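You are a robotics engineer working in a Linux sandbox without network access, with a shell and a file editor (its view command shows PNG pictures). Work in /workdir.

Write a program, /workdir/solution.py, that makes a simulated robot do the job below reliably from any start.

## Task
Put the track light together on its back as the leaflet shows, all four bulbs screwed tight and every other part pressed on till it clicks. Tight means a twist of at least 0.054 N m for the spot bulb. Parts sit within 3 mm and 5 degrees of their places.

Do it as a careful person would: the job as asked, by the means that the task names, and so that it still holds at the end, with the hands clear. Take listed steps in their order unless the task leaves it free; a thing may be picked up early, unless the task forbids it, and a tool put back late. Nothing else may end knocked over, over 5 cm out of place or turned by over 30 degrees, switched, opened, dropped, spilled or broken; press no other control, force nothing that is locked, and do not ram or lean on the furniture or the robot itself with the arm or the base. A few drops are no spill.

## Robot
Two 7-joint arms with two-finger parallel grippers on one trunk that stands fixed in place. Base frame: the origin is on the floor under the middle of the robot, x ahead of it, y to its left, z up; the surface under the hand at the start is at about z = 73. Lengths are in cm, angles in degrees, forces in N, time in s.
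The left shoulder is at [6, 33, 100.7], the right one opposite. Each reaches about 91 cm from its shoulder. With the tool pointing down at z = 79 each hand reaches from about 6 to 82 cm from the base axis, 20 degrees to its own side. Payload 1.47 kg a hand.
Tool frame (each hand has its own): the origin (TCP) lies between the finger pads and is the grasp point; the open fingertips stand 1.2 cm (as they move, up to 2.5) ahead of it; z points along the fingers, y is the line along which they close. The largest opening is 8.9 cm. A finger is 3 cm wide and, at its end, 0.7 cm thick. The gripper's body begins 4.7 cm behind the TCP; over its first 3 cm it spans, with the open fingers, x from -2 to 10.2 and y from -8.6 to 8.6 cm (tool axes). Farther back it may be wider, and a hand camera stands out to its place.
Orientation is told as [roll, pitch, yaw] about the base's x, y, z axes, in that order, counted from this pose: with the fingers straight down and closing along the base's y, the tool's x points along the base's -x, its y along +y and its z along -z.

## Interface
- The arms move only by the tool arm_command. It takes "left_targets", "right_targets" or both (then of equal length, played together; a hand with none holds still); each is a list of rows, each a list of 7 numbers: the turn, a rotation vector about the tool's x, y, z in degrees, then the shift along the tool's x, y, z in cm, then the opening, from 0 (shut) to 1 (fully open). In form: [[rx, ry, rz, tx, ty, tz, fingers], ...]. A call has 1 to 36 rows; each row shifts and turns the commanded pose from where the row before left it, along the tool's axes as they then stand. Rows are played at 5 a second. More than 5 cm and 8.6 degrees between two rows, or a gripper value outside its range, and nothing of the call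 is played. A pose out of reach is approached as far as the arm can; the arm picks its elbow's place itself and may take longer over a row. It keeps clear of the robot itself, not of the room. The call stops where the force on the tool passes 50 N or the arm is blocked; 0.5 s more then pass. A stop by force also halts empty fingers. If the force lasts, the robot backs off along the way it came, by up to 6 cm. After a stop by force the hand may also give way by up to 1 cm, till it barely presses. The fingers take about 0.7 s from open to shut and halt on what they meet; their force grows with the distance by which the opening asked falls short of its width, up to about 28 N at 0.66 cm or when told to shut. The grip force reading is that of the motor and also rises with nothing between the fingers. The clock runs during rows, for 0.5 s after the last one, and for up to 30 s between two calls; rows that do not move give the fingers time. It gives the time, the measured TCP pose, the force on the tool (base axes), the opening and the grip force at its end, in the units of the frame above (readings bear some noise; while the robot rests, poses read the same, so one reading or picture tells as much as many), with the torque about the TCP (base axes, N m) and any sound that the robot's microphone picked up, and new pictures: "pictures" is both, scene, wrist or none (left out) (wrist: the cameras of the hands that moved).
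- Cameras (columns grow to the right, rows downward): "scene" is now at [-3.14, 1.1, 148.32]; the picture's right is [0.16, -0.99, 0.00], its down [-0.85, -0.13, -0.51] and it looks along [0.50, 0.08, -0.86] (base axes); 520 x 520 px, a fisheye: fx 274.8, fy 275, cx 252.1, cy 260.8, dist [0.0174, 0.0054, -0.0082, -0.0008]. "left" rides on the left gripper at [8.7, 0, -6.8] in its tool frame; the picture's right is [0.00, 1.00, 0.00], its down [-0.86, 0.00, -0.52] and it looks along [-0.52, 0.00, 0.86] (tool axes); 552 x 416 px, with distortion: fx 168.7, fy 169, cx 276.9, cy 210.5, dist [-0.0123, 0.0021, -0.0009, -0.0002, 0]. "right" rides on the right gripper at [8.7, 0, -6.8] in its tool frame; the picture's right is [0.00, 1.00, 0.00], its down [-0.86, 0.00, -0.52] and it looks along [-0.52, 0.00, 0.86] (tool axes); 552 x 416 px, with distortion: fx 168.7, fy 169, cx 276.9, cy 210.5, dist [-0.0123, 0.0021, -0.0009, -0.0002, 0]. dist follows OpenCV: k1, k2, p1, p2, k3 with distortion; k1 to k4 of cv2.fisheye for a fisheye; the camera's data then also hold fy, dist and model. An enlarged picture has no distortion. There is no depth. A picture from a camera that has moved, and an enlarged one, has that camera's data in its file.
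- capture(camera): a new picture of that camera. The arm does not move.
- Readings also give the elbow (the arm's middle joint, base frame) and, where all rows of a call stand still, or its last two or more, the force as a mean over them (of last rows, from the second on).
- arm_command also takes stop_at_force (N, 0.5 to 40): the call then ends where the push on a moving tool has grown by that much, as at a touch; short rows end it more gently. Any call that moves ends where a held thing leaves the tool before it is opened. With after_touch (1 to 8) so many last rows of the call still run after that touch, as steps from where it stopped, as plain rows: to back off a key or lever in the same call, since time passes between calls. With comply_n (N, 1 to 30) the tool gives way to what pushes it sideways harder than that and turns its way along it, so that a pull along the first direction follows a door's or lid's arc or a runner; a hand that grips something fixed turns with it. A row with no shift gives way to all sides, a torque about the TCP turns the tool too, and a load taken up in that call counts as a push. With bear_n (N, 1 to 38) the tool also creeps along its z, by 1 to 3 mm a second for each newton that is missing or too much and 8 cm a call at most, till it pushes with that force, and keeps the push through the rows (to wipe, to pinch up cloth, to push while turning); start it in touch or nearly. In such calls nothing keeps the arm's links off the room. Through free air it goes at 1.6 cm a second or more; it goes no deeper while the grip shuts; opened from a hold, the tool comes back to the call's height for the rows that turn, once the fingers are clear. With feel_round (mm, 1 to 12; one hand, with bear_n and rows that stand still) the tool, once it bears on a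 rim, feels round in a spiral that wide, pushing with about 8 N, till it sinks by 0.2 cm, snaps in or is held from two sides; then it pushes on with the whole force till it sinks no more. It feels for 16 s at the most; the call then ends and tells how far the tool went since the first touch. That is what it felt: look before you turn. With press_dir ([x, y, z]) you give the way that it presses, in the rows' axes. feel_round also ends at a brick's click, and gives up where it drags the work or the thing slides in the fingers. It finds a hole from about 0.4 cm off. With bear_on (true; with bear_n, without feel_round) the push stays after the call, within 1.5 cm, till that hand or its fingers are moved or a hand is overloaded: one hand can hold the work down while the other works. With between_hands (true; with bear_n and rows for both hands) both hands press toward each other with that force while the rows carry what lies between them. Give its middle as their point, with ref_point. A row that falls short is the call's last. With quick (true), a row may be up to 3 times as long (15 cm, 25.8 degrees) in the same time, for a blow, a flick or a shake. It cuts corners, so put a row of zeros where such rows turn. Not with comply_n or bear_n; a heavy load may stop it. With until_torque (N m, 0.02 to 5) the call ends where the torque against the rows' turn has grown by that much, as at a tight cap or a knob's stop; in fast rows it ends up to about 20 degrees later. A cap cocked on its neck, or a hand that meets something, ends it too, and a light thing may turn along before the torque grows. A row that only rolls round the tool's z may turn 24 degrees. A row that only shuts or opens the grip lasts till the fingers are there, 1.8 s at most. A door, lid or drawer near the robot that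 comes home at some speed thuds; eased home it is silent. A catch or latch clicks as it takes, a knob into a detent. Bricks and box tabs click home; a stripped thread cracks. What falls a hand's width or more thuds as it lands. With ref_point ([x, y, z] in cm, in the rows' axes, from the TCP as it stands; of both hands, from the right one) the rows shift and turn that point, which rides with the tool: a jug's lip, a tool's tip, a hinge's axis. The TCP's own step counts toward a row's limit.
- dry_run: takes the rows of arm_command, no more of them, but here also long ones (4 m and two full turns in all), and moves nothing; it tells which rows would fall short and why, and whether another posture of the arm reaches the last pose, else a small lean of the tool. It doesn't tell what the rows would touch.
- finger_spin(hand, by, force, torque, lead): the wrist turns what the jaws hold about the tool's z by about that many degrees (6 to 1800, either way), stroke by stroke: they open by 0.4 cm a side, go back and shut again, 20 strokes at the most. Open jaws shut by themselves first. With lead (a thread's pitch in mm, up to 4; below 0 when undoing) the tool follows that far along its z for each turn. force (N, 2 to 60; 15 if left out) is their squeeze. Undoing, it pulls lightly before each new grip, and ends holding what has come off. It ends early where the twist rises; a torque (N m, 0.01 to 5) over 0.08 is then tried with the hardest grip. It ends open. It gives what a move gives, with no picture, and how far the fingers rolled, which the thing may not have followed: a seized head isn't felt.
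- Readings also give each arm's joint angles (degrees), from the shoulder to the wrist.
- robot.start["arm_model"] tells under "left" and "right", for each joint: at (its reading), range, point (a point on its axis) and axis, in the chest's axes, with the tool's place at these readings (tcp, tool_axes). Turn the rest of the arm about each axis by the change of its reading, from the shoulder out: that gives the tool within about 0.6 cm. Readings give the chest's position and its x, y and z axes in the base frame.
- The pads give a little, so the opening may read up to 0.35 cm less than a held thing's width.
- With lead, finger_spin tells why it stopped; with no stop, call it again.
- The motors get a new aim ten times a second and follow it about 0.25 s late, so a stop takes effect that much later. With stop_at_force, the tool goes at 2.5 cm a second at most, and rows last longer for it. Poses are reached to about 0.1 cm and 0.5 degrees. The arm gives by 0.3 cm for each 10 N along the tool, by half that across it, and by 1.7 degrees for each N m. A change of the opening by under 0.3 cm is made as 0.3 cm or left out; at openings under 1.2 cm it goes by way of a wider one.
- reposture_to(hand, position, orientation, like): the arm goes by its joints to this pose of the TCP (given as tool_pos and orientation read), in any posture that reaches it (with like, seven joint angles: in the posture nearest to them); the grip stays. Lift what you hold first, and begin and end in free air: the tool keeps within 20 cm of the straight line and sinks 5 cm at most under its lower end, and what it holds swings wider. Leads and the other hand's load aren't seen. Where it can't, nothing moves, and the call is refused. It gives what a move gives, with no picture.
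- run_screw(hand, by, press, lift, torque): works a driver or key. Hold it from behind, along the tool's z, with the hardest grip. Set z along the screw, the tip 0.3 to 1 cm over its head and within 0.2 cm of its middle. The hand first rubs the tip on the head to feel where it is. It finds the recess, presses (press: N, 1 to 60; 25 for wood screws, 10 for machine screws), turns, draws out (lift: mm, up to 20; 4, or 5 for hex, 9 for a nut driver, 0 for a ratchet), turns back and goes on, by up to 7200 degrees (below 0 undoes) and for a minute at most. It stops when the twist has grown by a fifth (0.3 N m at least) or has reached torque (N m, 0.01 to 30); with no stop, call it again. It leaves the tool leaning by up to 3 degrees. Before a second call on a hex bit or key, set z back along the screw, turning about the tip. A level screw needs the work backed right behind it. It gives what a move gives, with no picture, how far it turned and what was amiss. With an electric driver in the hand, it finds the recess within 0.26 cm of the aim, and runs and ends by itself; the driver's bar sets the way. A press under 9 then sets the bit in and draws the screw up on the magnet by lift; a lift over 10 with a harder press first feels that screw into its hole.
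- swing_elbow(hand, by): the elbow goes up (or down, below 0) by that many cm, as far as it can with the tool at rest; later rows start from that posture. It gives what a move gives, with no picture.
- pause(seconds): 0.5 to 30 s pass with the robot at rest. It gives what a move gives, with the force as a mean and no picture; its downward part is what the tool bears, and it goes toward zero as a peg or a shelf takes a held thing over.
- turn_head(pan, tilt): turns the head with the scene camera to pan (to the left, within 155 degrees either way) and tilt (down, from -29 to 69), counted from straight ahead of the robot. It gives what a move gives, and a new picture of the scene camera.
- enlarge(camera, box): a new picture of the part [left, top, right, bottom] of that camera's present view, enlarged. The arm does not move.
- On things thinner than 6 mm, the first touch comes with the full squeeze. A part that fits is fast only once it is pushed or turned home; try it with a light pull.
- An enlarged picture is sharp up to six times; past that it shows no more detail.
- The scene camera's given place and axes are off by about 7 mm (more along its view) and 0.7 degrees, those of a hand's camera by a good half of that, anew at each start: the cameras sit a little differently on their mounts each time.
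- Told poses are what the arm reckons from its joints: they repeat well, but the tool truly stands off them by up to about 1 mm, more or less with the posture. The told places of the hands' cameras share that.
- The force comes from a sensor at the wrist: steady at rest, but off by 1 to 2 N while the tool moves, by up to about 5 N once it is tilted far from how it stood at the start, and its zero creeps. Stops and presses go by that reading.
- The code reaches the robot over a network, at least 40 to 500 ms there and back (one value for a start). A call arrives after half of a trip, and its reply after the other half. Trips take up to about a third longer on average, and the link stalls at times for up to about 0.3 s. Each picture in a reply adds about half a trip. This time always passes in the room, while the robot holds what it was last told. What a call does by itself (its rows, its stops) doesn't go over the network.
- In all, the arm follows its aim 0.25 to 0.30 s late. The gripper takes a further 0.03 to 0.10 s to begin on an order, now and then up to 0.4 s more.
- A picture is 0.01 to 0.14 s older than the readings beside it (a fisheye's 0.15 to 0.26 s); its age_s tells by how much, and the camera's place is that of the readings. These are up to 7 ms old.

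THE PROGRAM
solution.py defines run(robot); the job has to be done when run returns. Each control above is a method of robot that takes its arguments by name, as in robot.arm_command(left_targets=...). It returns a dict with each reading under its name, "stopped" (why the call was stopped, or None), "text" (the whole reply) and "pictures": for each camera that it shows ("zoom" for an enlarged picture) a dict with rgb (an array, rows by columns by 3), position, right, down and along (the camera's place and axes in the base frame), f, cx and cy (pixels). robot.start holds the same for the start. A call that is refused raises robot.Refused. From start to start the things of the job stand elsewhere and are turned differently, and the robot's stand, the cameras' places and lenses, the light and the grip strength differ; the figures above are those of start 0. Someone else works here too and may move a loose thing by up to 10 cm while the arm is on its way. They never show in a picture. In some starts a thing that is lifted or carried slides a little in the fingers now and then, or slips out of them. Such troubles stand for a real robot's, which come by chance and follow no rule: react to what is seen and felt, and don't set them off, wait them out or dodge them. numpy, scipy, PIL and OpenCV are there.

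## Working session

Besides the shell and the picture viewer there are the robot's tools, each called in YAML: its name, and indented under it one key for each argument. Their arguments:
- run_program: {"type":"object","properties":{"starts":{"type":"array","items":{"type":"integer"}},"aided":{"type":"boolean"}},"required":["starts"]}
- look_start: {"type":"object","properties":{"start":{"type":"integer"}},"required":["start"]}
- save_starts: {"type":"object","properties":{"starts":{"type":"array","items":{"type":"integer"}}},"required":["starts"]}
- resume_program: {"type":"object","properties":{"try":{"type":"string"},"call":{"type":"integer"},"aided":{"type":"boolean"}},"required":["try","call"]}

Start 0 reads:
t: 0.0
left_tool_pos: [44.35, 13.25, 102.47]
left_orientation: [0.0, 0.0, 0.0]
left_force: [0.0, 0.0, 0.0]
left_wrist_torque: [0.0, 0.0, 0.0]
left_gripper_width: 8.89
left_grip_force: 0.0
left_joint angles: [46.7, -9.5, -18.1, 117.2, -3.1, 71.9, -150.1]
left_elbow: [7.18, 34.11, 130.39]
right_tool_pos: [40.09, -23.12, 108.18]
right_orientation: [0.1, 0.0, 0.0]
right_force: [0.0, 0.0, 0.0]
right_wrist_torque: [0.0, 0.0, 0.0]
right_gripper_width: 8.89
right_grip_force: 0.0
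right_joint angles: [77.3, -37.4, -43.3, 120.0, -24.6, 89.1, -139.1]
right_elbow: [6.29, -48.18, 126.3]
chest position: [0.02, 0.0, 100.68]
chest axes: [[1.0, 0.0004, 0.0], [-0.0004, 1.0, 0.0], [0.0, 0.0, 1.0]]
head pan, tilt: [8.9, 59.4]
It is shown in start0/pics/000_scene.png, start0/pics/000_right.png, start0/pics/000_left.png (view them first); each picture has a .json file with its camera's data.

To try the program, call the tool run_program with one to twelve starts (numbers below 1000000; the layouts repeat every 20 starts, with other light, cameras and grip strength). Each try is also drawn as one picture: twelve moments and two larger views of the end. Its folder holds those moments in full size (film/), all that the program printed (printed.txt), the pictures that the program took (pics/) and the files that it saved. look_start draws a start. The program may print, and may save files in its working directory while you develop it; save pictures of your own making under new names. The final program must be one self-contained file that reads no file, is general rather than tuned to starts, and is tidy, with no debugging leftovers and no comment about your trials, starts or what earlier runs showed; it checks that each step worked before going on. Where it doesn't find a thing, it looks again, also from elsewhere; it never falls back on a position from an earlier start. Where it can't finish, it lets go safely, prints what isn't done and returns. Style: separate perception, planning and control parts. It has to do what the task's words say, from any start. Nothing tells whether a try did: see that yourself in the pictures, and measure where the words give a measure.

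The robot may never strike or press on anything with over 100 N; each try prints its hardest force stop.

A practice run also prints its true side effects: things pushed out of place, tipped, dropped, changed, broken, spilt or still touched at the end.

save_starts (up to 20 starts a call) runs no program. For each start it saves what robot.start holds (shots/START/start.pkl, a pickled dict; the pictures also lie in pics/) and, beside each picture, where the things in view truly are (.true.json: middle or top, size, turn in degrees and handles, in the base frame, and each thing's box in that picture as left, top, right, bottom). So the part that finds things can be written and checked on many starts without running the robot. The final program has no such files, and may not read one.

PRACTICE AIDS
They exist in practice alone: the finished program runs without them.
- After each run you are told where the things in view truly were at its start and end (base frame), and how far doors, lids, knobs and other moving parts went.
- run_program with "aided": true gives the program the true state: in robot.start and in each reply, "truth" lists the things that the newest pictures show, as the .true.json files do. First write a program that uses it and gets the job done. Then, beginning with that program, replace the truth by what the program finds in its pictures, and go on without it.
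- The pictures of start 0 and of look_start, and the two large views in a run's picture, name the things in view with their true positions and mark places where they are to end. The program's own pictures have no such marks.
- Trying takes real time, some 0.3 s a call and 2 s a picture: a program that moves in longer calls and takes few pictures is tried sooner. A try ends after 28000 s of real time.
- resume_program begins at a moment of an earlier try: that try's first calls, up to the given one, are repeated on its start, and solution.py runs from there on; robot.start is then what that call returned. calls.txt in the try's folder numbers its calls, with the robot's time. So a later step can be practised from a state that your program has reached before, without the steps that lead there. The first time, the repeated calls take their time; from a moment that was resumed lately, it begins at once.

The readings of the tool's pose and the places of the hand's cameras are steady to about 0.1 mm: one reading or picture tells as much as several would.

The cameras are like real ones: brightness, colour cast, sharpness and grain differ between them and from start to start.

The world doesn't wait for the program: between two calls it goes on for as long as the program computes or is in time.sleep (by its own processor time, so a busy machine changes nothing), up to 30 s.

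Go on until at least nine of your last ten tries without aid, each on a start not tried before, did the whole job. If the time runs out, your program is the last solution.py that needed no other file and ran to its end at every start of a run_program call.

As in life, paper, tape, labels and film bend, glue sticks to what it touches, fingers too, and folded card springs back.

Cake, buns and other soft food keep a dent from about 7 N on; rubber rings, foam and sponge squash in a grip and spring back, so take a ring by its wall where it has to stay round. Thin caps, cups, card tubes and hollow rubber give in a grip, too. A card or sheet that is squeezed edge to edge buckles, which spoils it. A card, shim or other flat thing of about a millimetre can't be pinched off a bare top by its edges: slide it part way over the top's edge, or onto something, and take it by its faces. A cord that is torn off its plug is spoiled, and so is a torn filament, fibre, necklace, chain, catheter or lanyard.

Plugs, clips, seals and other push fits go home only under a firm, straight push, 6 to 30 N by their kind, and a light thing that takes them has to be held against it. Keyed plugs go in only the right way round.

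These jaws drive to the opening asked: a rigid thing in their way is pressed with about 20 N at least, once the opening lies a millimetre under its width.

```bash
cd /workdir; ls -laR . | head -50; for f in start0/pics/*.json; do echo $f; cat $f; echo; done; nproc; free -g; python3 -V
```

```text
.:
total 16
drwxr-xr-x  4 agent agent 4096 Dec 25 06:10 .
drwxr-xr-x 22 root  root  4096 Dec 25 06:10 ..
drwxr-xr-x  2 agent agent 4096 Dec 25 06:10 pics
drwxr-xr-x  3 agent agent 4096 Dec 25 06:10 start0

./pics:
total 8
drwxr-xr-x 2 agent agent 4096 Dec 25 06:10 .
drwxr-xr-x 4 agent agent 4096 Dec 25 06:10 ..

./start0:
total 12
drwxr-xr-x 3 agent agent 4096 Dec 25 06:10 .
drwxr-xr-x 4 agent agent 4096 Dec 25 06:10 ..
drwxr-xr-x 2 agent agent 4096 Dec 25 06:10 pics

./start0/pics:
total 1128
drwxr-xr-x 2 agent agent   4096 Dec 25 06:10 .
drwxr-xr-x 3 agent agent   4096 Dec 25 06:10 ..
-rw-r--r-- 1 agent agent    271 Jan  1  1970 000_left.json
-rw-r--r-- 1 agent agent 331968 Jan  1  1970 000_left.png
-rw-r--r-- 1 agent agent    275 Jan  1  1970 000_right.json
-rw-r--r-- 1 agent agent 348662 Jan  1  1970 000_right.png
-rw-r--r-- 1 agent agent    269 Jan  1  1970 000_scene.json
-rw-r--r-- 1 agent agent 443561 Jan  1  1970 000_scene.png
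start0/pics/000_left.json
{"position": [35.74, 13.26, 109.2], "right": [-0.001, 1.0, 0.0004], "down": [0.8568, 0.0007, 0.5156], "along": [0.5156, 0.0009, -0.8568], "f": 168.7, "cx": 276.9, "cy": 210.5, "fy": 169.0, "dist": [-0.0123, 0.0021, -0.0009, -0.0002, 0], "model": "radial", "age_s": 0.034}
start0/pics/000_right.json
{"position": [31.47, -23.05, 114.93], "right": [-0.0008, 1.0, 0.0017], "down": [0.8564, -0.0002, 0.5163], "along": [0.5163, 0.0018, -0.8564], "f": 168.7, "cx": 276.9, "cy": 210.5, "fy": 169.0, "dist": [-0.0123, 0.0021, -0.0009, -0.0002, 0], "model": "radial", "age_s": 0.031}
start0/pics/000_scene.json
{"position": [-3.14, 1.1, 148.32], "right": [0.1553, -0.9879, 0.0], "down": [-0.8504, -0.1336, -0.509], "along": [0.5028, 0.079, -0.8608], "f": 274.8, "cx": 252.1, "cy": 260.8, "fy": 275.0, "dist": [0.0174, 0.0054, -0.0082, -0.0008], "model": "fisheye", "age_s": 0.212}
2
               total        used        free      shared  buff/cache   available
Mem:               3           0           3           0           0           3
Swap:              0           0           0
Python 3.13.15
```

View /workdir/start0/pics/000_scene.png

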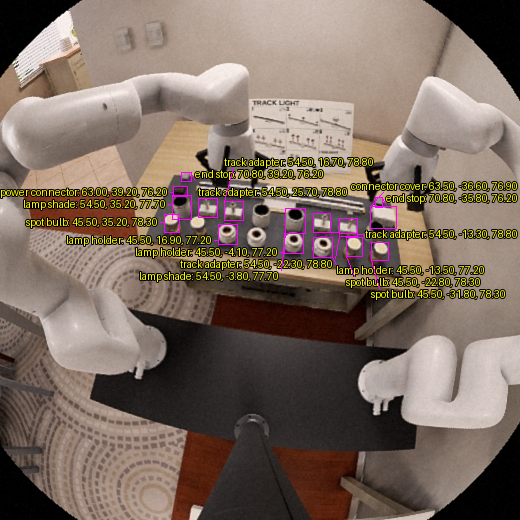

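View /workdir/start0/pics/000_right.png

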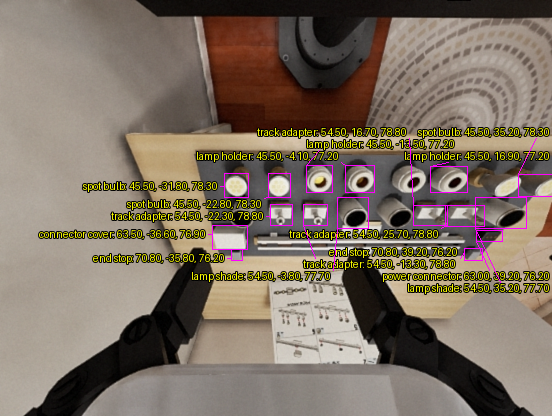

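View /workdir/start0/pics/000_left.png

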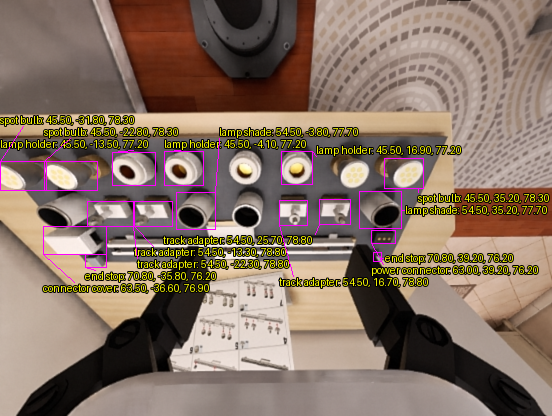

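save_starts:
  starts: [0,1,2,3,4,5,6,7,8,9,10,11,12,13,14,15,16,17,18,19]

```text
shots/0: start.pkl, pics/000_scene.true.json, pics/000_right.true.json, pics/000_left.true.json
shots/1: start.pkl, pics/000_scene.true.json, pics/000_right.true.json, pics/000_left.true.json
shots/2: start.pkl, pics/000_scene.true.json, pics/000_right.true.json, pics/000_left.true.json
shots/3: start.pkl, pics/000_scene.true.json, pics/000_right.true.json, pics/000_left.true.json
shots/4: start.pkl, pics/000_scene.true.json, pics/000_right.true.json, pics/000_left.true.json
shots/5: start.pkl, pics/000_scene.true.json, pics/000_right.true.json, pics/000_left.true.json
shots/6: start.pkl, pics/000_scene.true.json, pics/000_right.true.json, pics/000_left.true.json
shots/7: start.pkl, pics/000_scene.true.json, pics/000_right.true.json, pics/000_left.true.json
shots/8: start.pkl, pics/000_scene.true.json, pics/000_right.true.json, pics/000_left.true.json
shots/9: start.pkl, pics/000_scene.true.json, pics/000_right.true.json, pics/000_left.true.json
shots/10: start.pkl, pics/000_scene.true.json, pics/000_right.true.json, pics/000_left.true.json
shots/11: start.pkl, pics/000_scene.true.json, pics/000_right.true.json, pics/000_left.true.json
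shots/12: start.pkl, pics/000_scene.true.json, pics/000_right.true.json, pics/000_left.true.json
shots/13: start.pkl, pics/000_scene.true.json, pics/000_right.true.json, pics/000_left.true.json
shots/14: start.pkl, pics/000_scene.true.json, pics/000_right.true.json, pics/000_left.true.json
shots/15: start.pkl, pics/000_scene.true.json, pics/000_right.true.json, pics/000_left.true.json
shots/16: start.pkl, pics/000_scene.true.json, pics/000_right.true.json, pics/000_left.true.json
shots/17: start.pkl, pics/000_scene.true.json, pics/000_right.true.json, pics/000_left.true.json
shots/18: start.pkl, pics/000_scene.true.json, pics/000_right.true.json, pics/000_left.true.json
shots/19: start.pkl, pics/000_scene.true.json, pics/000_right.true.json, pics/000_left.true.json
```

look_start:
  start: 1

```text
t: 0.0
left_tool_pos: [38.44, 7.49, 105.35]
left_orientation: [0.0, 0.0, 0.1]
left_force: [0.0, 0.0, 0.0]
left_wrist_torque: [0.0, 0.0, 0.0]
left_gripper_width: 8.88
left_grip_force: 0.1
left_joint angles: [46.7, -13.0, -7.5, 116.2, -1.7, 76.7, -140.2]
left_elbow: [5.51, 34.6, 130.4]
right_tool_pos: [39.8, -23.54, 104.62]
right_orientation: [-0.1, -0.1, 0.1]
right_force: [0.0, 0.0, 0.0]
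right_wrist_torque: [0.0, 0.0, 0.0]
right_gripper_width: 8.88
right_grip_force: 0.1
right_joint angles: [65.7, -34.1, -38.4, 127.2, -20.7, 81.3, -144.3]
right_elbow: [3.61, -46.21, 127.32]
chest position: [-0.01, 0.01, 100.69]
chest axes: [[1.0, 0.0004, 0.0], [-0.0004, 1.0, 0.0], [0.0, 0.0, 1.0]]
head pan, tilt: [-5.7, 53.1]
pictures: runs/002_start1/pics/000_scene.png, runs/002_start1/pics/000_right.png, runs/002_start1/pics/000_left.png
```

```bash
cd /workdir; cat shots/0/pics/000_left.true.json; echo; python3 -c "
import pickle
d=pickle.load(open('shots/0/start.pkl','rb'))
for k,v in d.items():
    if k=='pictures':
        for c,p in v.items(): print(c,{a:(b if a!='rgb' else b.shape) for a,b in p.items()})
    else: print(k,repr(v))
"; pip list 2>/dev/null
```

```text
{"time_s": 0.0, "things": [{"name": "end stop", "centre": [70.8, 39.2, 76.2], "size": [2.6, 3.5, 2.8], "yaw": -90.0, "tilt": 0, "foot_top_z": [74.8, 77.6], "box": [373, 252, 381, 261]}, {"name": "track adapter", "centre": [54.5, 25.7, 78.8], "size": [5.6, 3.2, 8.0], "yaw": -90.0, "tilt": 0, "foot_top_z": [74.8, 82.8], "box": [319, 199, 350, 224]}, {"name": "track adapter", "centre": [54.5, -13.3, 78.8], "size": [5.6, 3.2, 8.0], "yaw": -90.0, "tilt": 0, "foot_top_z": [74.8, 82.8], "box": [134, 201, 172, 226]}, {"name": "track adapter", "centre": [54.5, -22.3, 78.8], "size": [5.6, 3.2, 8.0], "yaw": -90.0, "tilt": 0, "foot_top_z": [74.8, 82.8], "box": [87, 201, 133, 226]}, {"name": "end stop", "centre": [70.8, -35.8, 76.2], "size": [2.6, 3.5, 2.8], "yaw": -90.0, "tilt": 0, "foot_top_z": [74.8, 77.6], "box": [85, 254, 106, 267]}, {"name": "lamp holder", "centre": [45.5, 16.9, 77.2], "size": [5.6, 5.6, 4.8], "yaw": -90.0, "tilt": 0, "foot_top_z": [74.8, 79.6], "box": [281, 151, 312, 184]}, {"name": "lamp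 holder", "centre": [45.5, -4.1, 77.2], "size": [5.6, 5.6, 4.8], "yaw": -90.0, "tilt": 0, "foot_top_z": [74.8, 79.6], "box": [164, 151, 203, 185]}, {"name": "power connector", "centre": [63.0, 39.2, 76.2], "size": [4.4, 3.2, 2.8], "yaw": -90.0, "tilt": 0, "foot_top_z": [74.8, 77.5], "box": [371, 230, 395, 243]}, {"name": "lamp holder", "centre": [45.5, -13.5, 77.2], "size": [5.6, 5.6, 4.8], "yaw": -90.0, "tilt": 0, "foot_top_z": [74.8, 79.6], "box": [112, 152, 155, 185]}, {"name": "spot bulb", "centre": [45.5, 35.2, 78.3], "size": [4.6, 4.6, 7.1], "yaw": -90.0, "tilt": 0, "foot_top_z": [74.8, 81.9], "box": [384, 158, 423, 188]}, {"name": "connector cover", "centre": [63.5, -36.6, 76.9], "size": [8.5, 5.6, 4.2], "yaw": -90.0, "tilt": 0, "foot_top_z": [74.8, 79.0], "box": [43, 226, 106, 254]}, {"name": "spot bulb", "centre": [45.5, -22.8, 78.3], "size": [4.6, 4.6, 7.1], "yaw": -90.0, "tilt": 0, "foot_top_z": [74.8, 81.9], "box": [44, 161, 97, 190]}, {"name": "spot bulb", "centre": [45.5, -31.8, 78.3], "size": [4.6, 4.6, 7.1], "yaw": -90.0, "tilt": 0, "foot_top_z": [74.8, 81.9], "box": [0, 161, 46, 190]}, {"name": "lamp shade", "centre": [54.5, 35.2, 77.7], "size": [5.8, 5.8, 5.8], "yaw": -90.0, "tilt": 0, "foot_top_z": [74.8, 80.6], "box": [359, 191, 401, 228]}, {"name": "track adapter", "centre": [54.5, 16.7, 78.8], "size": [5.6, 3.2, 8.0], "yaw": -90.0, "tilt": 0, "foot_top_z": [74.8, 82.8], "box": [279, 200, 307, 225]}, {"name": "lamp shade", "centre": [54.5, -3.8, 77.7], "size": [5.8, 5.8, 5.8], "yaw": -90.0, "tilt": 0, "foot_top_z": [74.8, 80.6], "box": [176, 192, 215, 229]}]}
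stopped None
text 't: 0.0\nleft_tool_pos: [44.35, 13.25, 102.47]\nleft_orientation: [0.0, 0.0, 0.0]\nleft_force: [0.0, 0.0, 0.0]\nleft_wrist_torque: [0.0, 0.0, 0.0]\nleft_gripper_width: 8.89\nleft_grip_force: 0.0\nleft_joint angles: [46.7, -9.5, -18.1, 117.2, -3.1, 71.9, -150.1]\nleft_elbow: [7.18, 34.11, 130.39]\nright_tool_pos: [40.09, -23.12, 108.18]\nright_orientation: [0.1, 0.0, 0.0]\nright_force: [0.0, 0.0, 0.0]\nright_wrist_torque: [0.0, 0.0, 0.0]\nright_gripper_width: 8.89\nright_grip_force: 0.0\nright_joint angles: [77.3, -37.4, -43.3, 120.0, -24.6, 89.1, -139.1]\nright_elbow: [6.29, -48.18, 126.3]\nchest position: [0.02, 0.0, 100.68]\nchest axes: [[1.0, 0.0004, 0.0], [-0.0004, 1.0, 0.0], [0.0, 0.0, 1.0]]\nhead pan, tilt: [8.9, 59.4]'
t 0.0
left_tool_pos [44.35, 13.25, 102.47]
left_orientation [0.0, 0.0, 0.0]
left_force [0.0, 0.0, 0.0]
left_wrist_torque [0.0, 0.0, 0.0]
left_gripper_width 8.89
left_grip_force 0.0
left_joint angles [46.7, -9.5, -18.1, 117.2, -3.1, 71.9, -150.1]
left_elbow [7.18, 34.11, 130.39]
right_tool_pos [40.09, -23.12, 108.18]
right_orientation [0.1, 0.0, 0.0]
right_force [0.0, 0.0, 0.0]
right_wrist_torque [0.0, 0.0, 0.0]
right_gripper_width 8.89
right_grip_force 0.0
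right_joint angles [77.3, -37.4, -43.3, 120.0, -24.6, 89.1, -139.1]
right_elbow [6.29, -48.18, 126.3]
chest position [0.02, 0.0, 100.68]
chest axes [[1.0, 0.0004, 0.0], [-0.0004, 1.0, 0.0], [0.0, 0.0, 1.0]]
head pan, tilt [8.9, 59.4]
scene {'position': array([ -3.14,   1.1 , 148.32]), 'right': array([ 0.1553, -0.9879,  0.    ]), 'down': array([-0.8504, -0.1336, -0.509 ]), 'along': array([ 0.5028,  0.079 , -0.8608]), 'f': 274.8, 'cx': 252.1, 'cy': 260.8, 'fy': 275.0, 'dist': array([ 0.0174,  0.0054, -0.0082, -0.0008]), 'model': 'fisheye', 'age_s': 0.212, 'rgb': (520, 520, 3)}
right {'position': array([ 31.47, -23.05, 114.93]), 'right': array([-8.0e-04,  1.0e+00,  1.7e-03]), 'down': array([ 8.564e-01, -2.000e-04,  5.163e-01]), 'along': array([ 0.5163,  0.0018, -0.8564]), 'f': 168.7, 'cx': 276.9, 'cy': 210.5, 'fy': 169.0, 'dist': array([-0.0123,  0.0021, -0.0009, -0.0002,  0.    ]), 'model': 'radial', 'age_s': 0.031, 'rgb': (416, 552, 3)}
left {'position': array([ 35.74,  13.26, 109.2 ]), 'right': array([-1.e-03,  1.e+00,  4.e-04]), 'down': array([8.568e-01, 7.000e-04, 5.156e-01]), 'along': array([ 0.5156,  0.0009, -0.8568]), 'f': 168.7, 'cx': 276.9, 'cy': 210.5, 'fy': 169.0, 'dist': array([-0.0123,  0.0021, -0.0009, -0.0002,  0.    ]), 'model': 'radial', 'age_s': 0.034, 'rgb': (416, 552, 3)}
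arm_model {'left': {'at': [46.73, -9.54, -18.08, 117.18, -3.09, 71.94, -150.13], 'range': [[-175.0, 175.0], [-116.0, 118.0], [-175.0, 175.0], [-3.0, 181.0], [-175.0, 175.0], [-95.0, 178.0], [-175.0, 175.0]], 'point': [[6.0, 33.0, 0.0], [6.0, 33.0, 0.0], [2.67, 36.54, 28.89], [7.23, 34.07, 29.72], [37.76, 17.03, 26.45], [37.76, 17.03, 26.45], [44.35, 13.25, 16.75]], 'axis': [[0.0, 0.0, -1.0], [0.7281, 0.6854, 0.0], [0.1137, -0.1207, -0.9862], [0.4825, 0.8744, -0.0515], [-0.8245, 0.4732, 0.3103], [0.4977, 0.8674, -0.0003], [0.0004, 0.0001, 1.0]], 'slides': [False, False, False, False, False, False, False], 'tcp': [44.34, 13.25, 1.77], 'tool_axes': [[-1.0, -0.0005, 0.0004], [-0.0005, 1.0, -0.0001], [-0.0004, -0.0001, -1.0]]}, 'right': {'at': [77.33, -37.4, -43.29, 119.97, -24.56, 89.14, -139.12], 'range': [[-175.0, 175.0], [-116.0, 118.0], [-175.0, 175.0], [-3.0, 181.0], [-175.0, 175.0], [-95.0, 178.0], [-175.0, 175.0]], 'point': [[6.0, -33.0, 0.0], [6.0, -33.0, 0.0], [2.1, -50.36, 23.28], [6.28, -48.19, 25.6], [34.35, -28.15, 32.17], [34.35, -28.15, 32.17], [40.1, -23.16, 22.47]], 'axis': [[0.0, 0.0, 1.0], [-0.9757, 0.2193, 0.0], [-0.1332, -0.5925, 0.7945], [-0.5908, 0.6911, 0.4164], [0.7559, 0.6546, -0.014], [-0.6546, 0.756, 0.0008], [0.0002, 0.0013, -1.0]], 'slides': [False, False, False, False, False, False, False], 'tcp': [40.1, -23.14, 7.49], 'tool_axes': [[-1.0, -0.0002, -0.0002], [-0.0002, 1.0, 0.0013], [0.0002, 0.0013, -1.0]]}}
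```

View /workdir/runs/002_start1/pics/000_scene.png

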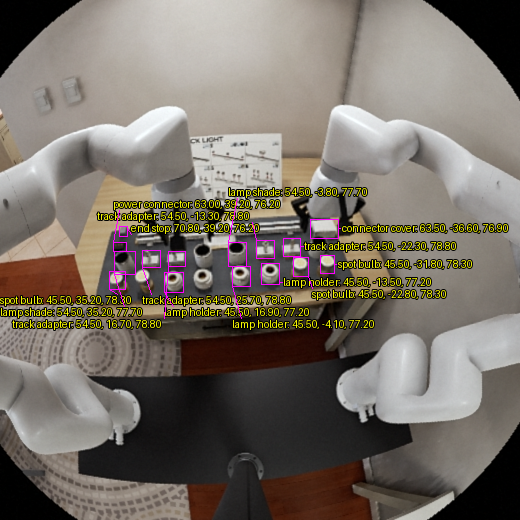

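```bash
cd /workdir; python3 -c "
import json,glob
for s in range(20):
    seen={}
    for c in ['scene','left','right']:
        for t in json.load(open(f'shots/{s}/pics/000_{c}.true.json'))['things']:
            seen[(t['name'],tuple(t['centre']))]=t
    print('== start',s,len(seen))
    if s<4:
      for k in sorted(seen):
        t=seen[k]; print('  ',t['name'],t['centre'],t['size'],t['yaw'],t['tilt'],t['foot_top_z'],{a:b for a,b in t.items() if a not in ('name','centre','size','yaw','tilt','foot_top_z','box')})
    else:
      print([ (k[0][-5:],k[1][:2],seen[k]['yaw']) for k in sorted(seen)])
"; ls shots/0 shots/0/pics; python3 -c "import cv2,scipy,numpy;print(cv2.__version__,scipy.__version__,numpy.__version__)"
```

```text
== start 0 16
   connector cover [63.5, -36.6, 76.9] [8.5, 5.6, 4.2] -90.0 0 [74.8, 79.0] {}
   end stop [70.8, -35.8, 76.2] [2.6, 3.5, 2.8] -90.0 0 [74.8, 77.6] {}
   end stop [70.8, 39.2, 76.2] [2.6, 3.5, 2.8] -90.0 0 [74.8, 77.6] {}
   lamp holder [45.5, -13.5, 77.2] [5.6, 5.6, 4.8] -90.0 0 [74.8, 79.6] {}
   lamp holder [45.5, -4.1, 77.2] [5.6, 5.6, 4.8] -90.0 0 [74.8, 79.6] {}
   lamp holder [45.5, 16.9, 77.2] [5.6, 5.6, 4.8] -90.0 0 [74.8, 79.6] {}
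   lamp shade [54.5, -3.8, 77.7] [5.8, 5.8, 5.8] -90.0 0 [74.8, 80.6] {}
   lamp shade [54.5, 35.2, 77.7] [5.8, 5.8, 5.8] -90.0 0 [74.8, 80.6] {}
   power connector [63.0, 39.2, 76.2] [4.4, 3.2, 2.8] -90.0 0 [74.8, 77.5] {}
   spot bulb [45.5, -31.8, 78.3] [4.6, 4.6, 7.1] -90.0 0 [74.8, 81.9] {}
   spot bulb [45.5, -22.8, 78.3] [4.6, 4.6, 7.1] -90.0 0 [74.8, 81.9] {}
   spot bulb [45.5, 35.2, 78.3] [4.6, 4.6, 7.1] -90.0 0 [74.8, 81.9] {}
   track adapter [54.5, -22.3, 78.8] [5.6, 3.2, 8.0] -90.0 0 [74.8, 82.8] {}
   track adapter [54.5, -13.3, 78.8] [5.6, 3.2, 8.0] -90.0 0 [74.8, 82.8] {}
   track adapter [54.5, 16.7, 78.8] [5.6, 3.2, 8.0] -90.0 0 [74.8, 82.8] {}
   track adapter [54.5, 25.7, 78.8] [5.6, 3.2, 8.0] -90.0 0 [74.8, 82.8] {}
== start 1 16
   connector cover [63.5, -36.6, 76.9] [8.5, 5.6, 4.2] -90.0 0 [74.8, 79.0] {}
   end stop [70.8, -35.8, 76.2] [2.6, 3.5, 2.8] -90.0 0 [74.8, 77.6] {}
   end stop [70.8, 39.2, 76.2] [2.6, 3.5, 2.8] -90.0 0 [74.8, 77.6] {}
   lamp holder [45.5, -13.5, 77.2] [5.6, 5.6, 4.8] -90.0 0 [74.8, 79.6] {}
   lamp holder [45.5, -4.1, 77.2] [5.6, 5.6, 4.8] -90.0 0 [74.8, 79.6] {}
   lamp holder [45.5, 16.9, 77.2] [5.6, 5.6, 4.8] -90.0 0 [74.8, 79.6] {}
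   lamp shade [54.5, -3.8, 77.7] [5.8, 5.8, 5.8] -90.0 0 [74.8, 80.6] {}
   lamp shade [54.5, 35.2, 77.7] [5.8, 5.8, 5.8] -90.0 0 [74.8, 80.6] {}
   power connector [63.0, 39.2, 76.2] [4.4, 3.2, 2.8] -90.0 0 [74.8, 77.5] {}
   spot bulb [45.5, -31.8, 78.3] [4.6, 4.6, 7.1] -90.0 0 [74.8, 81.9] {}
   spot bulb [45.5, -22.8, 78.3] [4.6, 4.6, 7.1] -90.0 0 [74.8, 81.9] {}
   spot bulb [45.5, 35.2, 78.3] [4.6, 4.6, 7.1] -90.0 0 [74.8, 81.9] {}
   track adapter [54.5, -22.3, 78.8] [5.6, 3.2, 8.0] -90.0 0 [74.8, 82.8] {}
   track adapter [54.5, -13.3, 78.8] [5.6, 3.2, 8.0] -90.0 0 [74.8, 82.8] {}
   track adapter [54.5, 16.7, 78.8] [5.6, 3.2, 8.0] -90.0 0 [74.8, 82.8] {}
   track adapter [54.5, 25.7, 78.8] [5.6, 3.2, 8.0] -90.0 0 [74.8, 82.8] {}
== start 2 16
   connector cover [63.5, -36.6, 76.9] [8.5, 5.6, 4.2] -90.0 0 [74.8, 79.0] {}
   end stop [70.8, -35.8, 76.2] [2.6, 3.5, 2.8] -90.0 0 [74.8, 77.6] {}
   end stop [70.8, 39.2, 76.2] [2.6, 3.5, 2.8] -90.0 0 [74.8, 77.6] {}
   lamp holder [45.5, -13.5, 77.2] [5.6, 5.6, 4.8] -90.0 0 [74.8, 79.6] {}
   lamp holder [45.5, -4.1, 77.2] [5.6, 5.6, 4.8] -90.0 0 [74.8, 79.6] {}
   lamp holder [45.5, 16.9, 77.2] [5.6, 5.6, 4.8] -90.0 0 [74.8, 79.6] {}
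   lamp shade [54.5, -3.8, 77.7] [5.8, 5.8, 5.8] -90.0 0 [74.8, 80.6] {}
   lamp shade [54.5, 35.2, 77.7] [5.8, 5.8, 5.8] -90.0 0 [74.8, 80.6] {}
   power connector [63.0, 39.2, 76.2] [4.4, 3.2, 2.8] -90.0 0 [74.8, 77.5] {}
   spot bulb [45.5, -31.8, 78.3] [4.6, 4.6, 7.1] -90.0 0 [74.8, 81.9] {}
   spot bulb [45.5, -22.8, 78.3] [4.6, 4.6, 7.1] -90.0 0 [74.8, 81.9] {}
   spot bulb [45.5, 35.2, 78.3] [4.6, 4.6, 7.1] -90.0 0 [74.8, 81.9] {}
   track adapter [54.5, -22.3, 78.8] [5.6, 3.2, 8.0] -90.0 0 [74.8, 82.8] {}
   track adapter [54.5, -13.3, 78.8] [5.6, 3.2, 8.0] -90.0 0 [74.8, 82.8] {}
   track adapter [54.5, 16.7, 78.8] [5.6, 3.2, 8.0] -90.0 0 [74.8, 82.8] {}
   track adapter [54.5, 25.7, 78.8] [5.6, 3.2, 8.0] -90.0 0 [74.8, 82.8] {}
== start 3 16
   connector cover [63.5, -36.6, 76.9] [8.5, 5.6, 4.2] -90.0 0 [74.8, 79.0] {}
   end stop [70.8, -35.8, 76.2] [2.6, 3.5, 2.8] -90.0 0 [74.8, 77.6] {}
   end stop [70.8, 39.2, 76.2] [2.6, 3.5, 2.8] -90.0 0 [74.8, 77.6] {}
   lamp holder [45.5, -13.5, 77.2] [5.6, 5.6, 4.8] -90.0 0 [74.8, 79.6] {}
   lamp holder [45.5, -4.1, 77.2] [5.6, 5.6, 4.8] -90.0 0 [74.8, 79.6] {}
   lamp holder [45.5, 16.9, 77.2] [5.6, 5.6, 4.8] -90.0 0 [74.8, 79.6] {}
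   lamp shade [54.5, -3.8, 77.7] [5.8, 5.8, 5.8] -90.0 0 [74.8, 80.6] {}
   lamp shade [54.5, 35.2, 77.7] [5.8, 5.8, 5.8] -90.0 0 [74.8, 80.6] {}
   power connector [63.0, 39.2, 76.2] [4.4, 3.2, 2.8] -90.0 0 [74.8, 77.5] {}
   spot bulb [45.5, -31.8, 78.3] [4.6, 4.6, 7.1] -90.0 0 [74.8, 81.9] {}
   spot bulb [45.5, -22.8, 78.3] [4.6, 4.6, 7.1] -90.0 0 [74.8, 81.9] {}
   spot bulb [45.5, 35.2, 78.3] [4.6, 4.6, 7.1] -90.0 0 [74.8, 81.9] {}
   track adapter [54.5, -22.3, 78.8] [5.6, 3.2, 8.0] -90.0 0 [74.8, 82.8] {}
   track adapter [54.5, -13.3, 78.8] [5.6, 3.2, 8.0] -90.0 0 [74.8, 82.8] {}
   track adapter [54.5, 16.7, 78.8] [5.6, 3.2, 8.0] -90.0 0 [74.8, 82.8] {}
   track adapter [54.5, 25.7, 78.8] [5.6, 3.2, 8.0] -90.0 0 [74.8, 82.8] {}
== start 4 16
[('cover', (63.5, -36.6), -90.0), (' stop', (70.8, -35.8), -90.0), (' stop', (70.8, 39.2), -90.0), ('older', (45.5, -13.5), -90.0), ('older', (45.5, -4.1), -90.0), ('older', (45.5, 16.9), -90.0), ('shade', (54.5, -3.8), -90.0), ('shade', (54.5, 35.2), -90.0), ('ector', (63.0, 39.2), -90.0), (' bulb', (45.5, -31.8), -90.0), (' bulb', (45.5, -22.8), -90.0), (' bulb', (45.5, 35.2), -90.0), ('apter', (54.5, -22.3), -90.0), ('apter', (54.5, -13.3), -90.0), ('apter', (54.5, 16.7), -90.0), ('apter', (54.5, 25.7), -90.0)]
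== start 5 16
[('cover', (63.5, -36.6), -90.0), (' stop', (70.8, -35.8), -90.0), (' stop', (70.8, 39.2), -90.0), ('older', (45.5, -13.5), -90.0), ('older', (45.5, -4.1), -90.0), ('older', (45.5, 16.9), -90.0), ('shade', (54.5, -3.8), -90.0), ('shade', (54.5, 35.2), -90.0), ('ector', (63.0, 39.2), -90.0), (' bulb', (45.5, -31.8), -90.0), (' bulb', (45.5, -22.8), -90.0), (' bulb', (45.5, 35.2), -90.0), ('apter', (54.5, -22.3), -90.0), ('apter', (54.5, -13.3), -90.0), ('apter', (54.5, 16.7), -90.0), ('apter', (54.5, 25.7), -90.0)]
== start 6 16
[('cover', (63.5, -36.6), -90.0), (' stop', (70.8, -35.8), -90.0), (' stop', (70.8, 39.2), -90.0), ('older', (45.5, -13.5), -90.0), ('older', (45.5, -4.1), -90.0), ('older', (45.5, 16.9), -90.0), ('shade', (54.5, -3.8), -90.0), ('shade', (54.5, 35.2), -90.0), ('ector', (63.0, 39.2), -90.0), (' bulb', (45.5, -31.8), -90.0), (' bulb', (45.5, -22.8), -90.0), (' bulb', (45.5, 35.2), -90.0), ('apter', (54.5, -22.3), -90.0), ('apter', (54.5, -13.3), -90.0), ('apter', (54.5, 16.7), -90.0), ('apter', (54.5, 25.7), -90.0)]
== start 7 16
[('cover', (63.5, -36.6), -90.0), (' stop', (70.8, -35.8), -90.0), (' stop', (70.8, 39.2), -90.0), ('older', (45.5, -13.5), -90.0), ('older', (45.5, -4.1), -90.0), ('older', (45.5, 16.9), -90.0), ('shade', (54.5, -3.8), -90.0), ('shade', (54.5, 35.2), -90.0), ('ector', (63.0, 39.2), -90.0), (' bulb', (45.5, -31.8), -90.0), (' bulb', (45.5, -22.8), -90.0), (' bulb', (45.5, 35.2), -90.0), ('apter', (54.5, -22.3), -90.0), ('apter', (54.5, -13.3), -90.0), ('apter', (54.5, 16.7), -90.0), ('apter', (54.5, 25.7), -90.0)]
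== start 8 16
[('cover', (63.5, -36.6), -90.0), (' stop', (70.8, -35.8), -90.0), (' stop', (70.8, 39.2), -90.0), ('older', (45.5, -13.5), -90.0), ('older', (45.5, -4.1), -90.0), ('older', (45.5, 16.9), -90.0), ('shade', (54.5, -3.8), -90.0), ('shade', (54.5, 35.2), -90.0), ('ector', (63.0, 39.2), -90.0), (' bulb', (45.5, -31.8), -90.0), (' bulb', (45.5, -22.8), -90.0), (' bulb', (45.5, 35.2), -90.0), ('apter', (54.5, -22.3), -90.0), ('apter', (54.5, -13.3), -90.0), ('apter', (54.5, 16.7), -90.0), ('apter', (54.5, 25.7), -90.0)]
== start 9 16
[('cover', (63.5, -36.6), -90.0), (' stop', (70.8, -35.8), -90.0), (' stop', (70.8, 39.2), -90.0), ('older', (45.5, -13.5), -90.0), ('older', (45.5, -4.1), -90.0), ('older', (45.5, 16.9), -90.0), ('shade', (54.5, -3.8), -90.0), ('shade', (54.5, 35.2), -90.0), ('ector', (63.0, 39.2), -90.0), (' bulb', (45.5, -31.8), -90.0), (' bulb', (45.5, -22.8), -90.0), (' bulb', (45.5, 35.2), -90.0), ('apter', (54.5, -22.3), -90.0), ('apter', (54.5, -13.3), -90.0), ('apter', (54.5, 16.7), -90.0), ('apter', (54.5, 25.7), -90.0)]
== start 10 16
[('cover', (63.5, -36.6), -90.0), (' stop', (70.8, -35.8), -90.0), (' stop', (70.8, 39.2), -90.0), ('older', (45.5, -13.5), -90.0), ('older', (45.5, -4.1), -90.0), ('older', (45.5, 16.9), -90.0), ('shade', (54.5, -3.8), -90.0), ('shade', (54.5, 35.2), -90.0), ('ector', (63.0, 39.2), -90.0), (' bulb', (45.5, -31.8), -90.0), (' bulb', (45.5, -22.8), -90.0), (' bulb', (45.5, 35.2), -90.0), ('apter', (54.5, -22.3), -90.0), ('apter', (54.5, -13.3), -90.0), ('apter', (54.5, 16.7), -90.0), ('apter', (54.5, 25.7), -90.0)]
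== start 11 16
[('cover', (63.5, -36.6), -90.0), (' stop', (70.8, -35.8), -90.0), (' stop', (70.8, 39.2), -90.0), ('older', (45.5, -13.5), -90.0), ('older', (45.5, -4.1), -90.0), ('older', (45.5, 16.9), -90.0), ('shade', (54.5, -3.8), -90.0), ('shade', (54.5, 35.2), -90.0), ('ector', (63.0, 39.2), -90.0), (' bulb', (45.5, -31.8), -90.0), (' bulb', (45.5, -22.8), -90.0), (' bulb', (45.5, 35.2), -90.0), ('apter', (54.5, -22.3), -90.0), ('apter', (54.5, -13.3), -90.0), ('apter', (54.5, 16.7), -90.0), ('apter', (54.5, 25.7), -90.0)]
== start 12 16
[('cover', (63.5, -36.6), -90.0), (' stop', (70.8, -35.8), -90.0), (' stop', (70.8, 39.2), -90.0), ('older', (45.5, -13.5), -90.0), ('older', (45.5, -4.1), -90.0), ('older', (45.5, 16.9), -90.0), ('shade', (54.5, -3.8), -90.0), ('shade', (54.5, 35.2), -90.0), ('ector', (63.0, 39.2), -90.0), (' bulb', (45.5, -31.8), -90.0), (' bulb', (45.5, -22.8), -90.0), (' bulb', (45.5, 35.2), -90.0), ('apter', (54.5, -22.3), -90.0), ('apter', (54.5, -13.3), -90.0), ('apter', (54.5, 16.7), -90.0), ('apter', (54.5, 25.7), -90.0)]
== start 13 16
[('cover', (63.5, -36.6), -90.0), (' stop', (70.8, -35.8), -90.0), (' stop', (70.8, 39.2), -90.0), ('older', (45.5, -13.5), -90.0), ('older', (45.5, -4.1), -90.0), ('older', (45.5, 16.9), -90.0), ('shade', (54.5, -3.8), -90.0), ('shade', (54.5, 35.2), -90.0), ('ector', (63.0, 39.2), -90.0), (' bulb', (45.5, -31.8), -90.0), (' bulb', (45.5, -22.8), -90.0), (' bulb', (45.5, 35.2), -90.0), ('apter', (54.5, -22.3), -90.0), ('apter', (54.5, -13.3), -90.0), ('apter', (54.5, 16.7), -90.0), ('apter', (54.5, 25.7), -90.0)]
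== start 14 16
[('cover', (63.5, -36.6), -90.0), (' stop', (70.8, -35.8), -90.0), (' stop', (70.8, 39.2), -90.0), ('older', (45.5, -13.5), -90.0), ('older', (45.5, -4.1), -90.0), ('older', (45.5, 16.9), -90.0), ('shade', (54.5, -3.8), -90.0), ('shade', (54.5, 35.2), -90.0), ('ector', (63.0, 39.2), -90.0), (' bulb', (45.5, -31.8), -90.0), (' bulb', (45.5, -22.8), -90.0), (' bulb', (45.5, 35.2), -90.0), ('apter', (54.5, -22.3), -90.0), ('apter', (54.5, -13.3), -90.0), ('apter', (54.5, 16.7), -90.0), ('apter', (54.5, 25.7), -90.0)]
== start 15 16
[('cover', (63.5, -36.6), -90.0), (' stop', (70.8, -35.8), -90.0), (' stop', (70.8, 39.2), -90.0), ('older', (45.5, -13.5), -90.0), ('older', (45.5, -4.1), -90.0), ('older', (45.5, 16.9), -90.0), ('shade', (54.5, -3.8), -90.0), ('shade', (54.5, 35.2), -90.0), ('ector', (63.0, 39.2), -90.0), (' bulb', (45.5, -31.8), -90.0), (' bulb', (45.5, -22.8), -90.0), (' bulb', (45.5, 35.2), -90.0), ('apter', (54.5, -22.3), -90.0), ('apter', (54.5, -13.3), -90.0), ('apter', (54.5, 16.7), -90.0), ('apter', (54.5, 25.7), -90.0)]
== start 16 16
[('cover', (63.5, -36.6), -90.0), (' stop', (70.8, -35.8), -90.0), (' stop', (70.8, 39.2), -90.0), ('older', (45.5, -13.5), -90.0), ('older', (45.5, -4.1), -90.0), ('older', (45.5, 16.9), -90.0), ('shade', (54.5, -3.8), -90.0), ('shade', (54.5, 35.2), -90.0), ('ector', (63.0, 39.2), -90.0), (' bulb', (45.5, -31.8), -90.0), (' bulb', (45.5, -22.8), -90.0), (' bulb', (45.5, 35.2), -90.0), ('apter', (54.5, -22.3), -90.0), ('apter', (54.5, -13.3), -90.0), ('apter', (54.5, 16.7), -90.0), ('apter', (54.5, 25.7), -90.0)]
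== start 17 16
[('cover', (63.5, -36.6), -90.0), (' stop', (70.8, -35.8), -90.0), (' stop', (70.8, 39.2), -90.0), ('older', (45.5, -13.5), -90.0), ('older', (45.5, -4.1), -90.0), ('older', (45.5, 16.9), -90.0), ('shade', (54.5, -3.8), -90.0), ('shade', (54.5, 35.2), -90.0), ('ector', (63.0, 39.2), -90.0), (' bulb', (45.5, -31.8), -90.0), (' bulb', (45.5, -22.8), -90.0), (' bulb', (45.5, 35.2), -90.0), ('apter', (54.5, -22.3), -90.0), ('apter', (54.5, -13.3), -90.0), ('apter', (54.5, 16.7), -90.0), ('apter', (54.5, 25.7), -90.0)]
== start 18 16
[('cover', (63.5, -36.6), -90.0), (' stop', (70.8, -35.8), -90.0), (' stop', (70.8, 39.2), -90.0), ('older', (45.5, -13.5), -90.0), ('older', (45.5, -4.1), -90.0), ('older', (45.5, 16.9), -90.0), ('shade', (54.5, -3.8), -90.0), ('shade', (54.5, 35.2), -90.0), ('ector', (63.0, 39.2), -90.0), (' bulb', (45.5, -31.8), -90.0), (' bulb', (45.5, -22.8), -90.0), (' bulb', (45.5, 35.2), -90.0), ('apter', (54.5, -22.3), -90.0), ('apter', (54.5, -13.3), -90.0), ('apter', (54.5, 16.7), -90.0), ('apter', (54.5, 25.7), -90.0)]
== start 19 16
[('cover', (63.5, -36.6), -90.0), (' stop', (70.8, -35.8), -90.0), (' stop', (70.8, 39.2), -90.0), ('older', (45.5, -13.5), -90.0), ('older', (45.5, -4.1), -90.0), ('older', (45.5, 16.9), -90.0), ('shade', (54.5, -3.8), -90.0), ('shade', (54.5, 35.2), -90.0), ('ector', (63.0, 39.2), -90.0), (' bulb', (45.5, -31.8), -90.0), (' bulb', (45.5, -22.8), -90.0), (' bulb', (45.5, 35.2), -90.0), ('apter', (54.5, -22.3), -90.0), ('apter', (54.5, -13.3), -90.0), ('apter', (54.5, 16.7), -90.0), ('apter', (54.5, 25.7), -90.0)]
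shots/0:
pics
start.pkl

shots/0/pics:
000_left.json
000_left.png
000_left.true.json
000_right.json
000_right.png
000_right.true.json
000_scene.json
000_scene.png
000_scene.true.json
4.12.0 1.16.1 2.3.5
```

```bash
mkdir -p /workdir/dev; cd /workdir; cat > dev/base.py <<'EOF'
import numpy as np, cv2, pickle, json
from scipy.spatial.transform import Rotation as Rot
R0=np.diag([-1.,1.,-1.])
def ori2R(o): return Rot.from_euler('xyz',o,degrees=True).as_matrix()@R0
def R2ori(R): return Rot.from_matrix(R@R0.T).as_euler('xyz',degrees=True)
class H:
    def __init__(s,robot):
        s.r=robot; s.last=robot.start
        s.p={h:np.array(s.last[h+'_tool_pos'],float) for h in('left','right')}
        s.R={h:ori2R(s.last[h+'_orientation']) for h in('left','right')}
        s.g={h:min(1,s.last[h+'_gripper_width']/8.89) for h in('left','right')}
    def sync(s,h):
        s.p[h]=np.array(s.last[h+'_tool_pos'],float); s.R[h]=ori2R(s.last[h+'_orientation'])
    def rows(s,h,p,R,g,step=4.0,ang=8.0,n=None):
        p0,Ra=s.p[h],s.R[h]
        rv=Rot.from_matrix(Ra.T@R).as_rotvec()
        if n is None: n=max(1,int(np.ceil(max(np.linalg.norm(p-p0)/step,np.degrees(np.linalg.norm(rv))/ang))))
        out=[];Rc=Ra
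        for i in range(n):
            d=Rc.T@((p-p0)/n)
            out.append(list(np.degrees(rv)/n)+list(d)+[g])
            Rc=Rc@Rot.from_rotvec(rv/n).as_matrix()
        return [[float(x) for x in r] for r in out]
    def go(s,h,p=None,o=None,g=None,R=None,step=4.0,n=None,hold=0,**k):
        p=s.p[h] if p is None else np.array(p,float)
        if R is None: R=s.R[h] if o is None else ori2R(o)
        g=s.g[h] if g is None else g
        rows=s.rows(h,p,R,g,step,n=n)+[[0,0,0,0,0,0,g]]*hold
        for i in range(0,len(rows),36):
            s.last=s.r.arm_command(**{h+'_targets':rows[i:i+36]},**k)
        s.p[h],s.R[h],s.g[h]=p,R,g
        L=s.last
        print('go',h,np.round(p,2),'->',L[h+'_tool_pos'],L[h+'_orientation'],'F',L[h+'_force'],'T',L[h+'_wrist_torque'],'w',L[h+'_gripper_width'],L[h+'_grip_force'],'stop',L['stopped'],'t',L['t'])
        if L['stopped']: s.sync(h)
        return L
def savepic(name,pic):
    pickle.dump(pic,open(name+'.pkl','wb'))
    cv2.imwrite(name+'.png',pic['rgb'][:,:,::-1])
EOF
cat dev/base.py > solution.py; cat >> solution.py <<'EOF'
def run(robot):
    h=H(robot)
    if 'truth' in robot.start: print(json.dumps(robot.start['truth']))
    h.go('left',[35,45,108],[0,0,0])
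    h.go('right',[35,-45,108],[0,0,0])
    r=robot.turn_head(pan=0,tilt=45); print(r['text'])
    savepic('s0',r['pictures']['scene'])
    if 'truth' in r: print(json.dumps(r['truth']))
    for i,b in enumerate([[190,130,320,260],[130,190,260,320],[250,190,380,320]]):
        r=robot.enlarge(camera='scene',box=b); savepic(f'sz{i}',r['pictures']['zoom']); print(r['text'], r['pictures']['zoom']['rgb'].shape)
        if 'truth' in r: print(json.dumps(r['truth']))
    r=h.go('left',[62,2,100],[0,-30,0],pictures='wrist'); savepic('l0',r['pictures']['left'])
    if 'truth' in r: print(json.dumps(r['truth']))
    r=robot.enlarge(camera='left',box=[180,120,380,320]); savepic(f'lz0',r['pictures']['zoom']); print(r['text'], r['pictures']['zoom']['rgb'].shape)
    r=h.go('left',[62,2,100],[0,0,0],pictures='wrist'); savepic('l1',r['pictures']['left'])
    if 'truth' in r: print(json.dumps(r['truth']))
EOF
```

```text
(no output)
```

run_program:
  starts: [0]
  aided: true

```text
start 0: the program ran to its end; ended at 13 s after 9 calls; force stops 0; side effects: none; picture: runs/003_start0/film.png
truly, at the start (base frame, cm): end stop middle [70.8, 39.2, 76.2], turned -90.0 degrees; track adapter middle [54.5, 25.7, 78.8], turned -90.0 degrees; track adapter middle [54.5, -13.3, 78.8], turned -90.0 degrees; track adapter middle [54.5, -22.3, 78.8], turned -90.0 degrees; end stop middle [70.8, -35.8, 76.2], turned -90.0 degrees; lamp holder middle [45.5, 16.9, 77.2], turned -90.0 degrees; lamp holder middle [45.5, -4.1, 77.2], turned -90.0 degrees; power connector middle [63.0, 39.2, 76.2], turned -90.0 degrees; lamp holder middle [45.5, -13.5, 77.2], turned -90.0 degrees; spot bulb middle [45.5, 35.2, 78.3], turned -90.0 degrees; connector cover middle [63.5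, -36.6, 76.9], turned -90.0 degrees; spot bulb middle [45.5, -22.8, 78.3], turned -90.0 degrees; spot bulb middle [45.5, -31.8, 78.3], turned -90.0 degrees; lamp shade middle [54.5, 35.2, 77.7], turned -90.0 degrees; track adapter middle [54.5, 16.7, 78.8], turned -90.0 degrees; lamp shade middle [54.5, -3.8, 77.7], turned -90.0 degrees
truly, at the end (base frame, cm): end stop middle [70.8, 39.2, 76.2], turned -90.0 degrees; track adapter middle [54.5, 25.7, 78.8], turned -90.0 degrees; track adapter middle [54.5, -13.3, 78.8], turned -90.0 degrees; track adapter middle [54.5, -22.3, 78.8], turned -90.0 degrees; end stop middle [70.8, -35.8, 76.2], turned -90.0 degrees; lamp holder middle [45.5, 16.9, 77.2], turned -90.0 degrees; lamp holder middle [45.5, -4.1, 77.2], turned -90.0 degrees; power connector middle [63.0, 39.2, 76.2], turned -90.0 degrees; lamp holder middle [45.5, -13.5, 77.2], turned -90.0 degrees; spot bulb middle [45.5, 35.2, 78.3], turned -90.0 degrees; connector cover middle [63.5, -36.6, 76.9], turned -90.0 degrees; spot bulb middle [45.5, -22.8, 78.3], turned -90.0 degrees; spot bulb middle [45.5, -31.8, 78.3], turned -90.0 degrees; lamp shade middle [54.5, 35.2, 77.7], turned -90.0 degrees; track adapter middle [54.5, 16.7, 78.8], turned -90.0 degrees; lamp shade middle [54.5, -3.8, 77.7], turned -90.0 degrees
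0, "foot_top_z": [74.8, 82.8]}, {"name": "lamp shade", "centre": [54.5, -3.8, 77.7], "size": [5.8, 5.8, 5.8], "yaw": -90.0, "tilt": 0, "foot_top_z": [74.8, 80.6]}]
2.07 times; it has an f, cx and cy of its own (417, 552, 3)
go left [ 62.   2. 100.] -> [61.92, 1.95, 100.07] [-0.1, -0.1, 0.1] F [-0.2, -0.4, -0.1] T [0.06, -0.04, 0.0] w 8.89 0.2 stop None t 12.8
[{"name": "end stop", "centre": [70.8, 39.2, 76.2], "size": [2.6, 3.5, 2.8], "yaw": -90.0, "tilt": 0, "foot_top_z": [74.8, 77.6]}, {"name": "track adapter", "centre": [54.5, 25.7, 78.8], "size": [5.6, 3.2, 8.0], "yaw": -90.0, "tilt": 0, "foot_top_z": [74.8, 82.8]}, {"name": "track adapter", "centre": [54.5, -13.3, 78.8], "size": [5.6, 3.2, 8.0], "yaw": -90.0, "tilt": 0, "foot_top_z": [74.8, 82.8]}, {"name": "track adapter", "centre": [54.5, -22.3, 78.8], "size": [5.6, 3.2, 8.0], "yaw": -90.0, "tilt": 0, "foot_top_z": [74.8, 82.8]}, {"name": "end stop", "centre": [70.8, -35.8, 76.2], "size": [2.6, 3.5, 2.8], "yaw": -90.0, "tilt": 0, "foot_top_z": [74.8, 77.6]}, {"name": "lamp holder", "centre": [45.5, 16.9, 77.2], "size": [5.6, 5.6, 4.8], "yaw": -90.0, "tilt": 0, "foot_top_z": [74.8, 79.6]}, {"name": "lamp holder", "centre": [45.5, -4.1, 77.2], "size": [5.6, 5.6, 4.8], "yaw": -90.0, "tilt": 0, "foot_top_z": [74.8, 79.6]}, {"name": "power connector", "centre": [63.0, 39.2, 76.2], "size": [4.4, 3.2, 2.8], "yaw": -90.0, "tilt": 0, "foot_top_z": [74.8, 77.5]}, {"name": "lamp holder", "centre": [45.5, -13.5, 77.2], "size": [5.6, 5.6, 4.8], "yaw": -90.0, "tilt": 0, "foot_top_z": [74.8, 79.6]}, {"name": "spot bulb", "centre": [45.5, 35.2, 78.3], "size": [4.6, 4.6, 7.1], "yaw": -90.0, "tilt": 0, "foot_top_z": [74.8, 81.9]}, {"name": "connector cover", "centre": [63.5, -36.6, 76.9], "size": [8.5, 5.6, 4.2], "yaw": -90.0, "tilt":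 0, "foot_top_z": [74.8, 79.0]}, {"name": "spot bulb", "centre": [45.5, -22.8, 78.3], "size": [4.6, 4.6, 7.1], "yaw": -90.0, "tilt": 0, "foot_top_z": [74.8, 81.9]}, {"name": "spot bulb", "centre": [45.5, -31.8, 78.3], "size": [4.6, 4.6, 7.1], "yaw": -90.0, "tilt": 0, "foot_top_z": [74.8, 81.9]}, {"name": "lamp shade", "centre": [54.5, 35.2, 77.7], "size": [5.8, 5.8, 5.8], "yaw": -90.0, "tilt": 0, "foot_top_z": [74.8, 80.6]}, {"name": "track adapter", "centre": [54.5, 16.7, 78.8], "size": [5.6, 3.2, 8.0], "yaw": -90.0, "tilt": 0, "foot_top_z": [74.8, 82.8]}, {"name": "lamp shade", "centre": [54.5, -3.8, 77.7], "size": [5.8, 5.8, 5.8], "yaw": -90.0, "tilt": 0, "foot_top_z": [74.8, 80.6]}]
```

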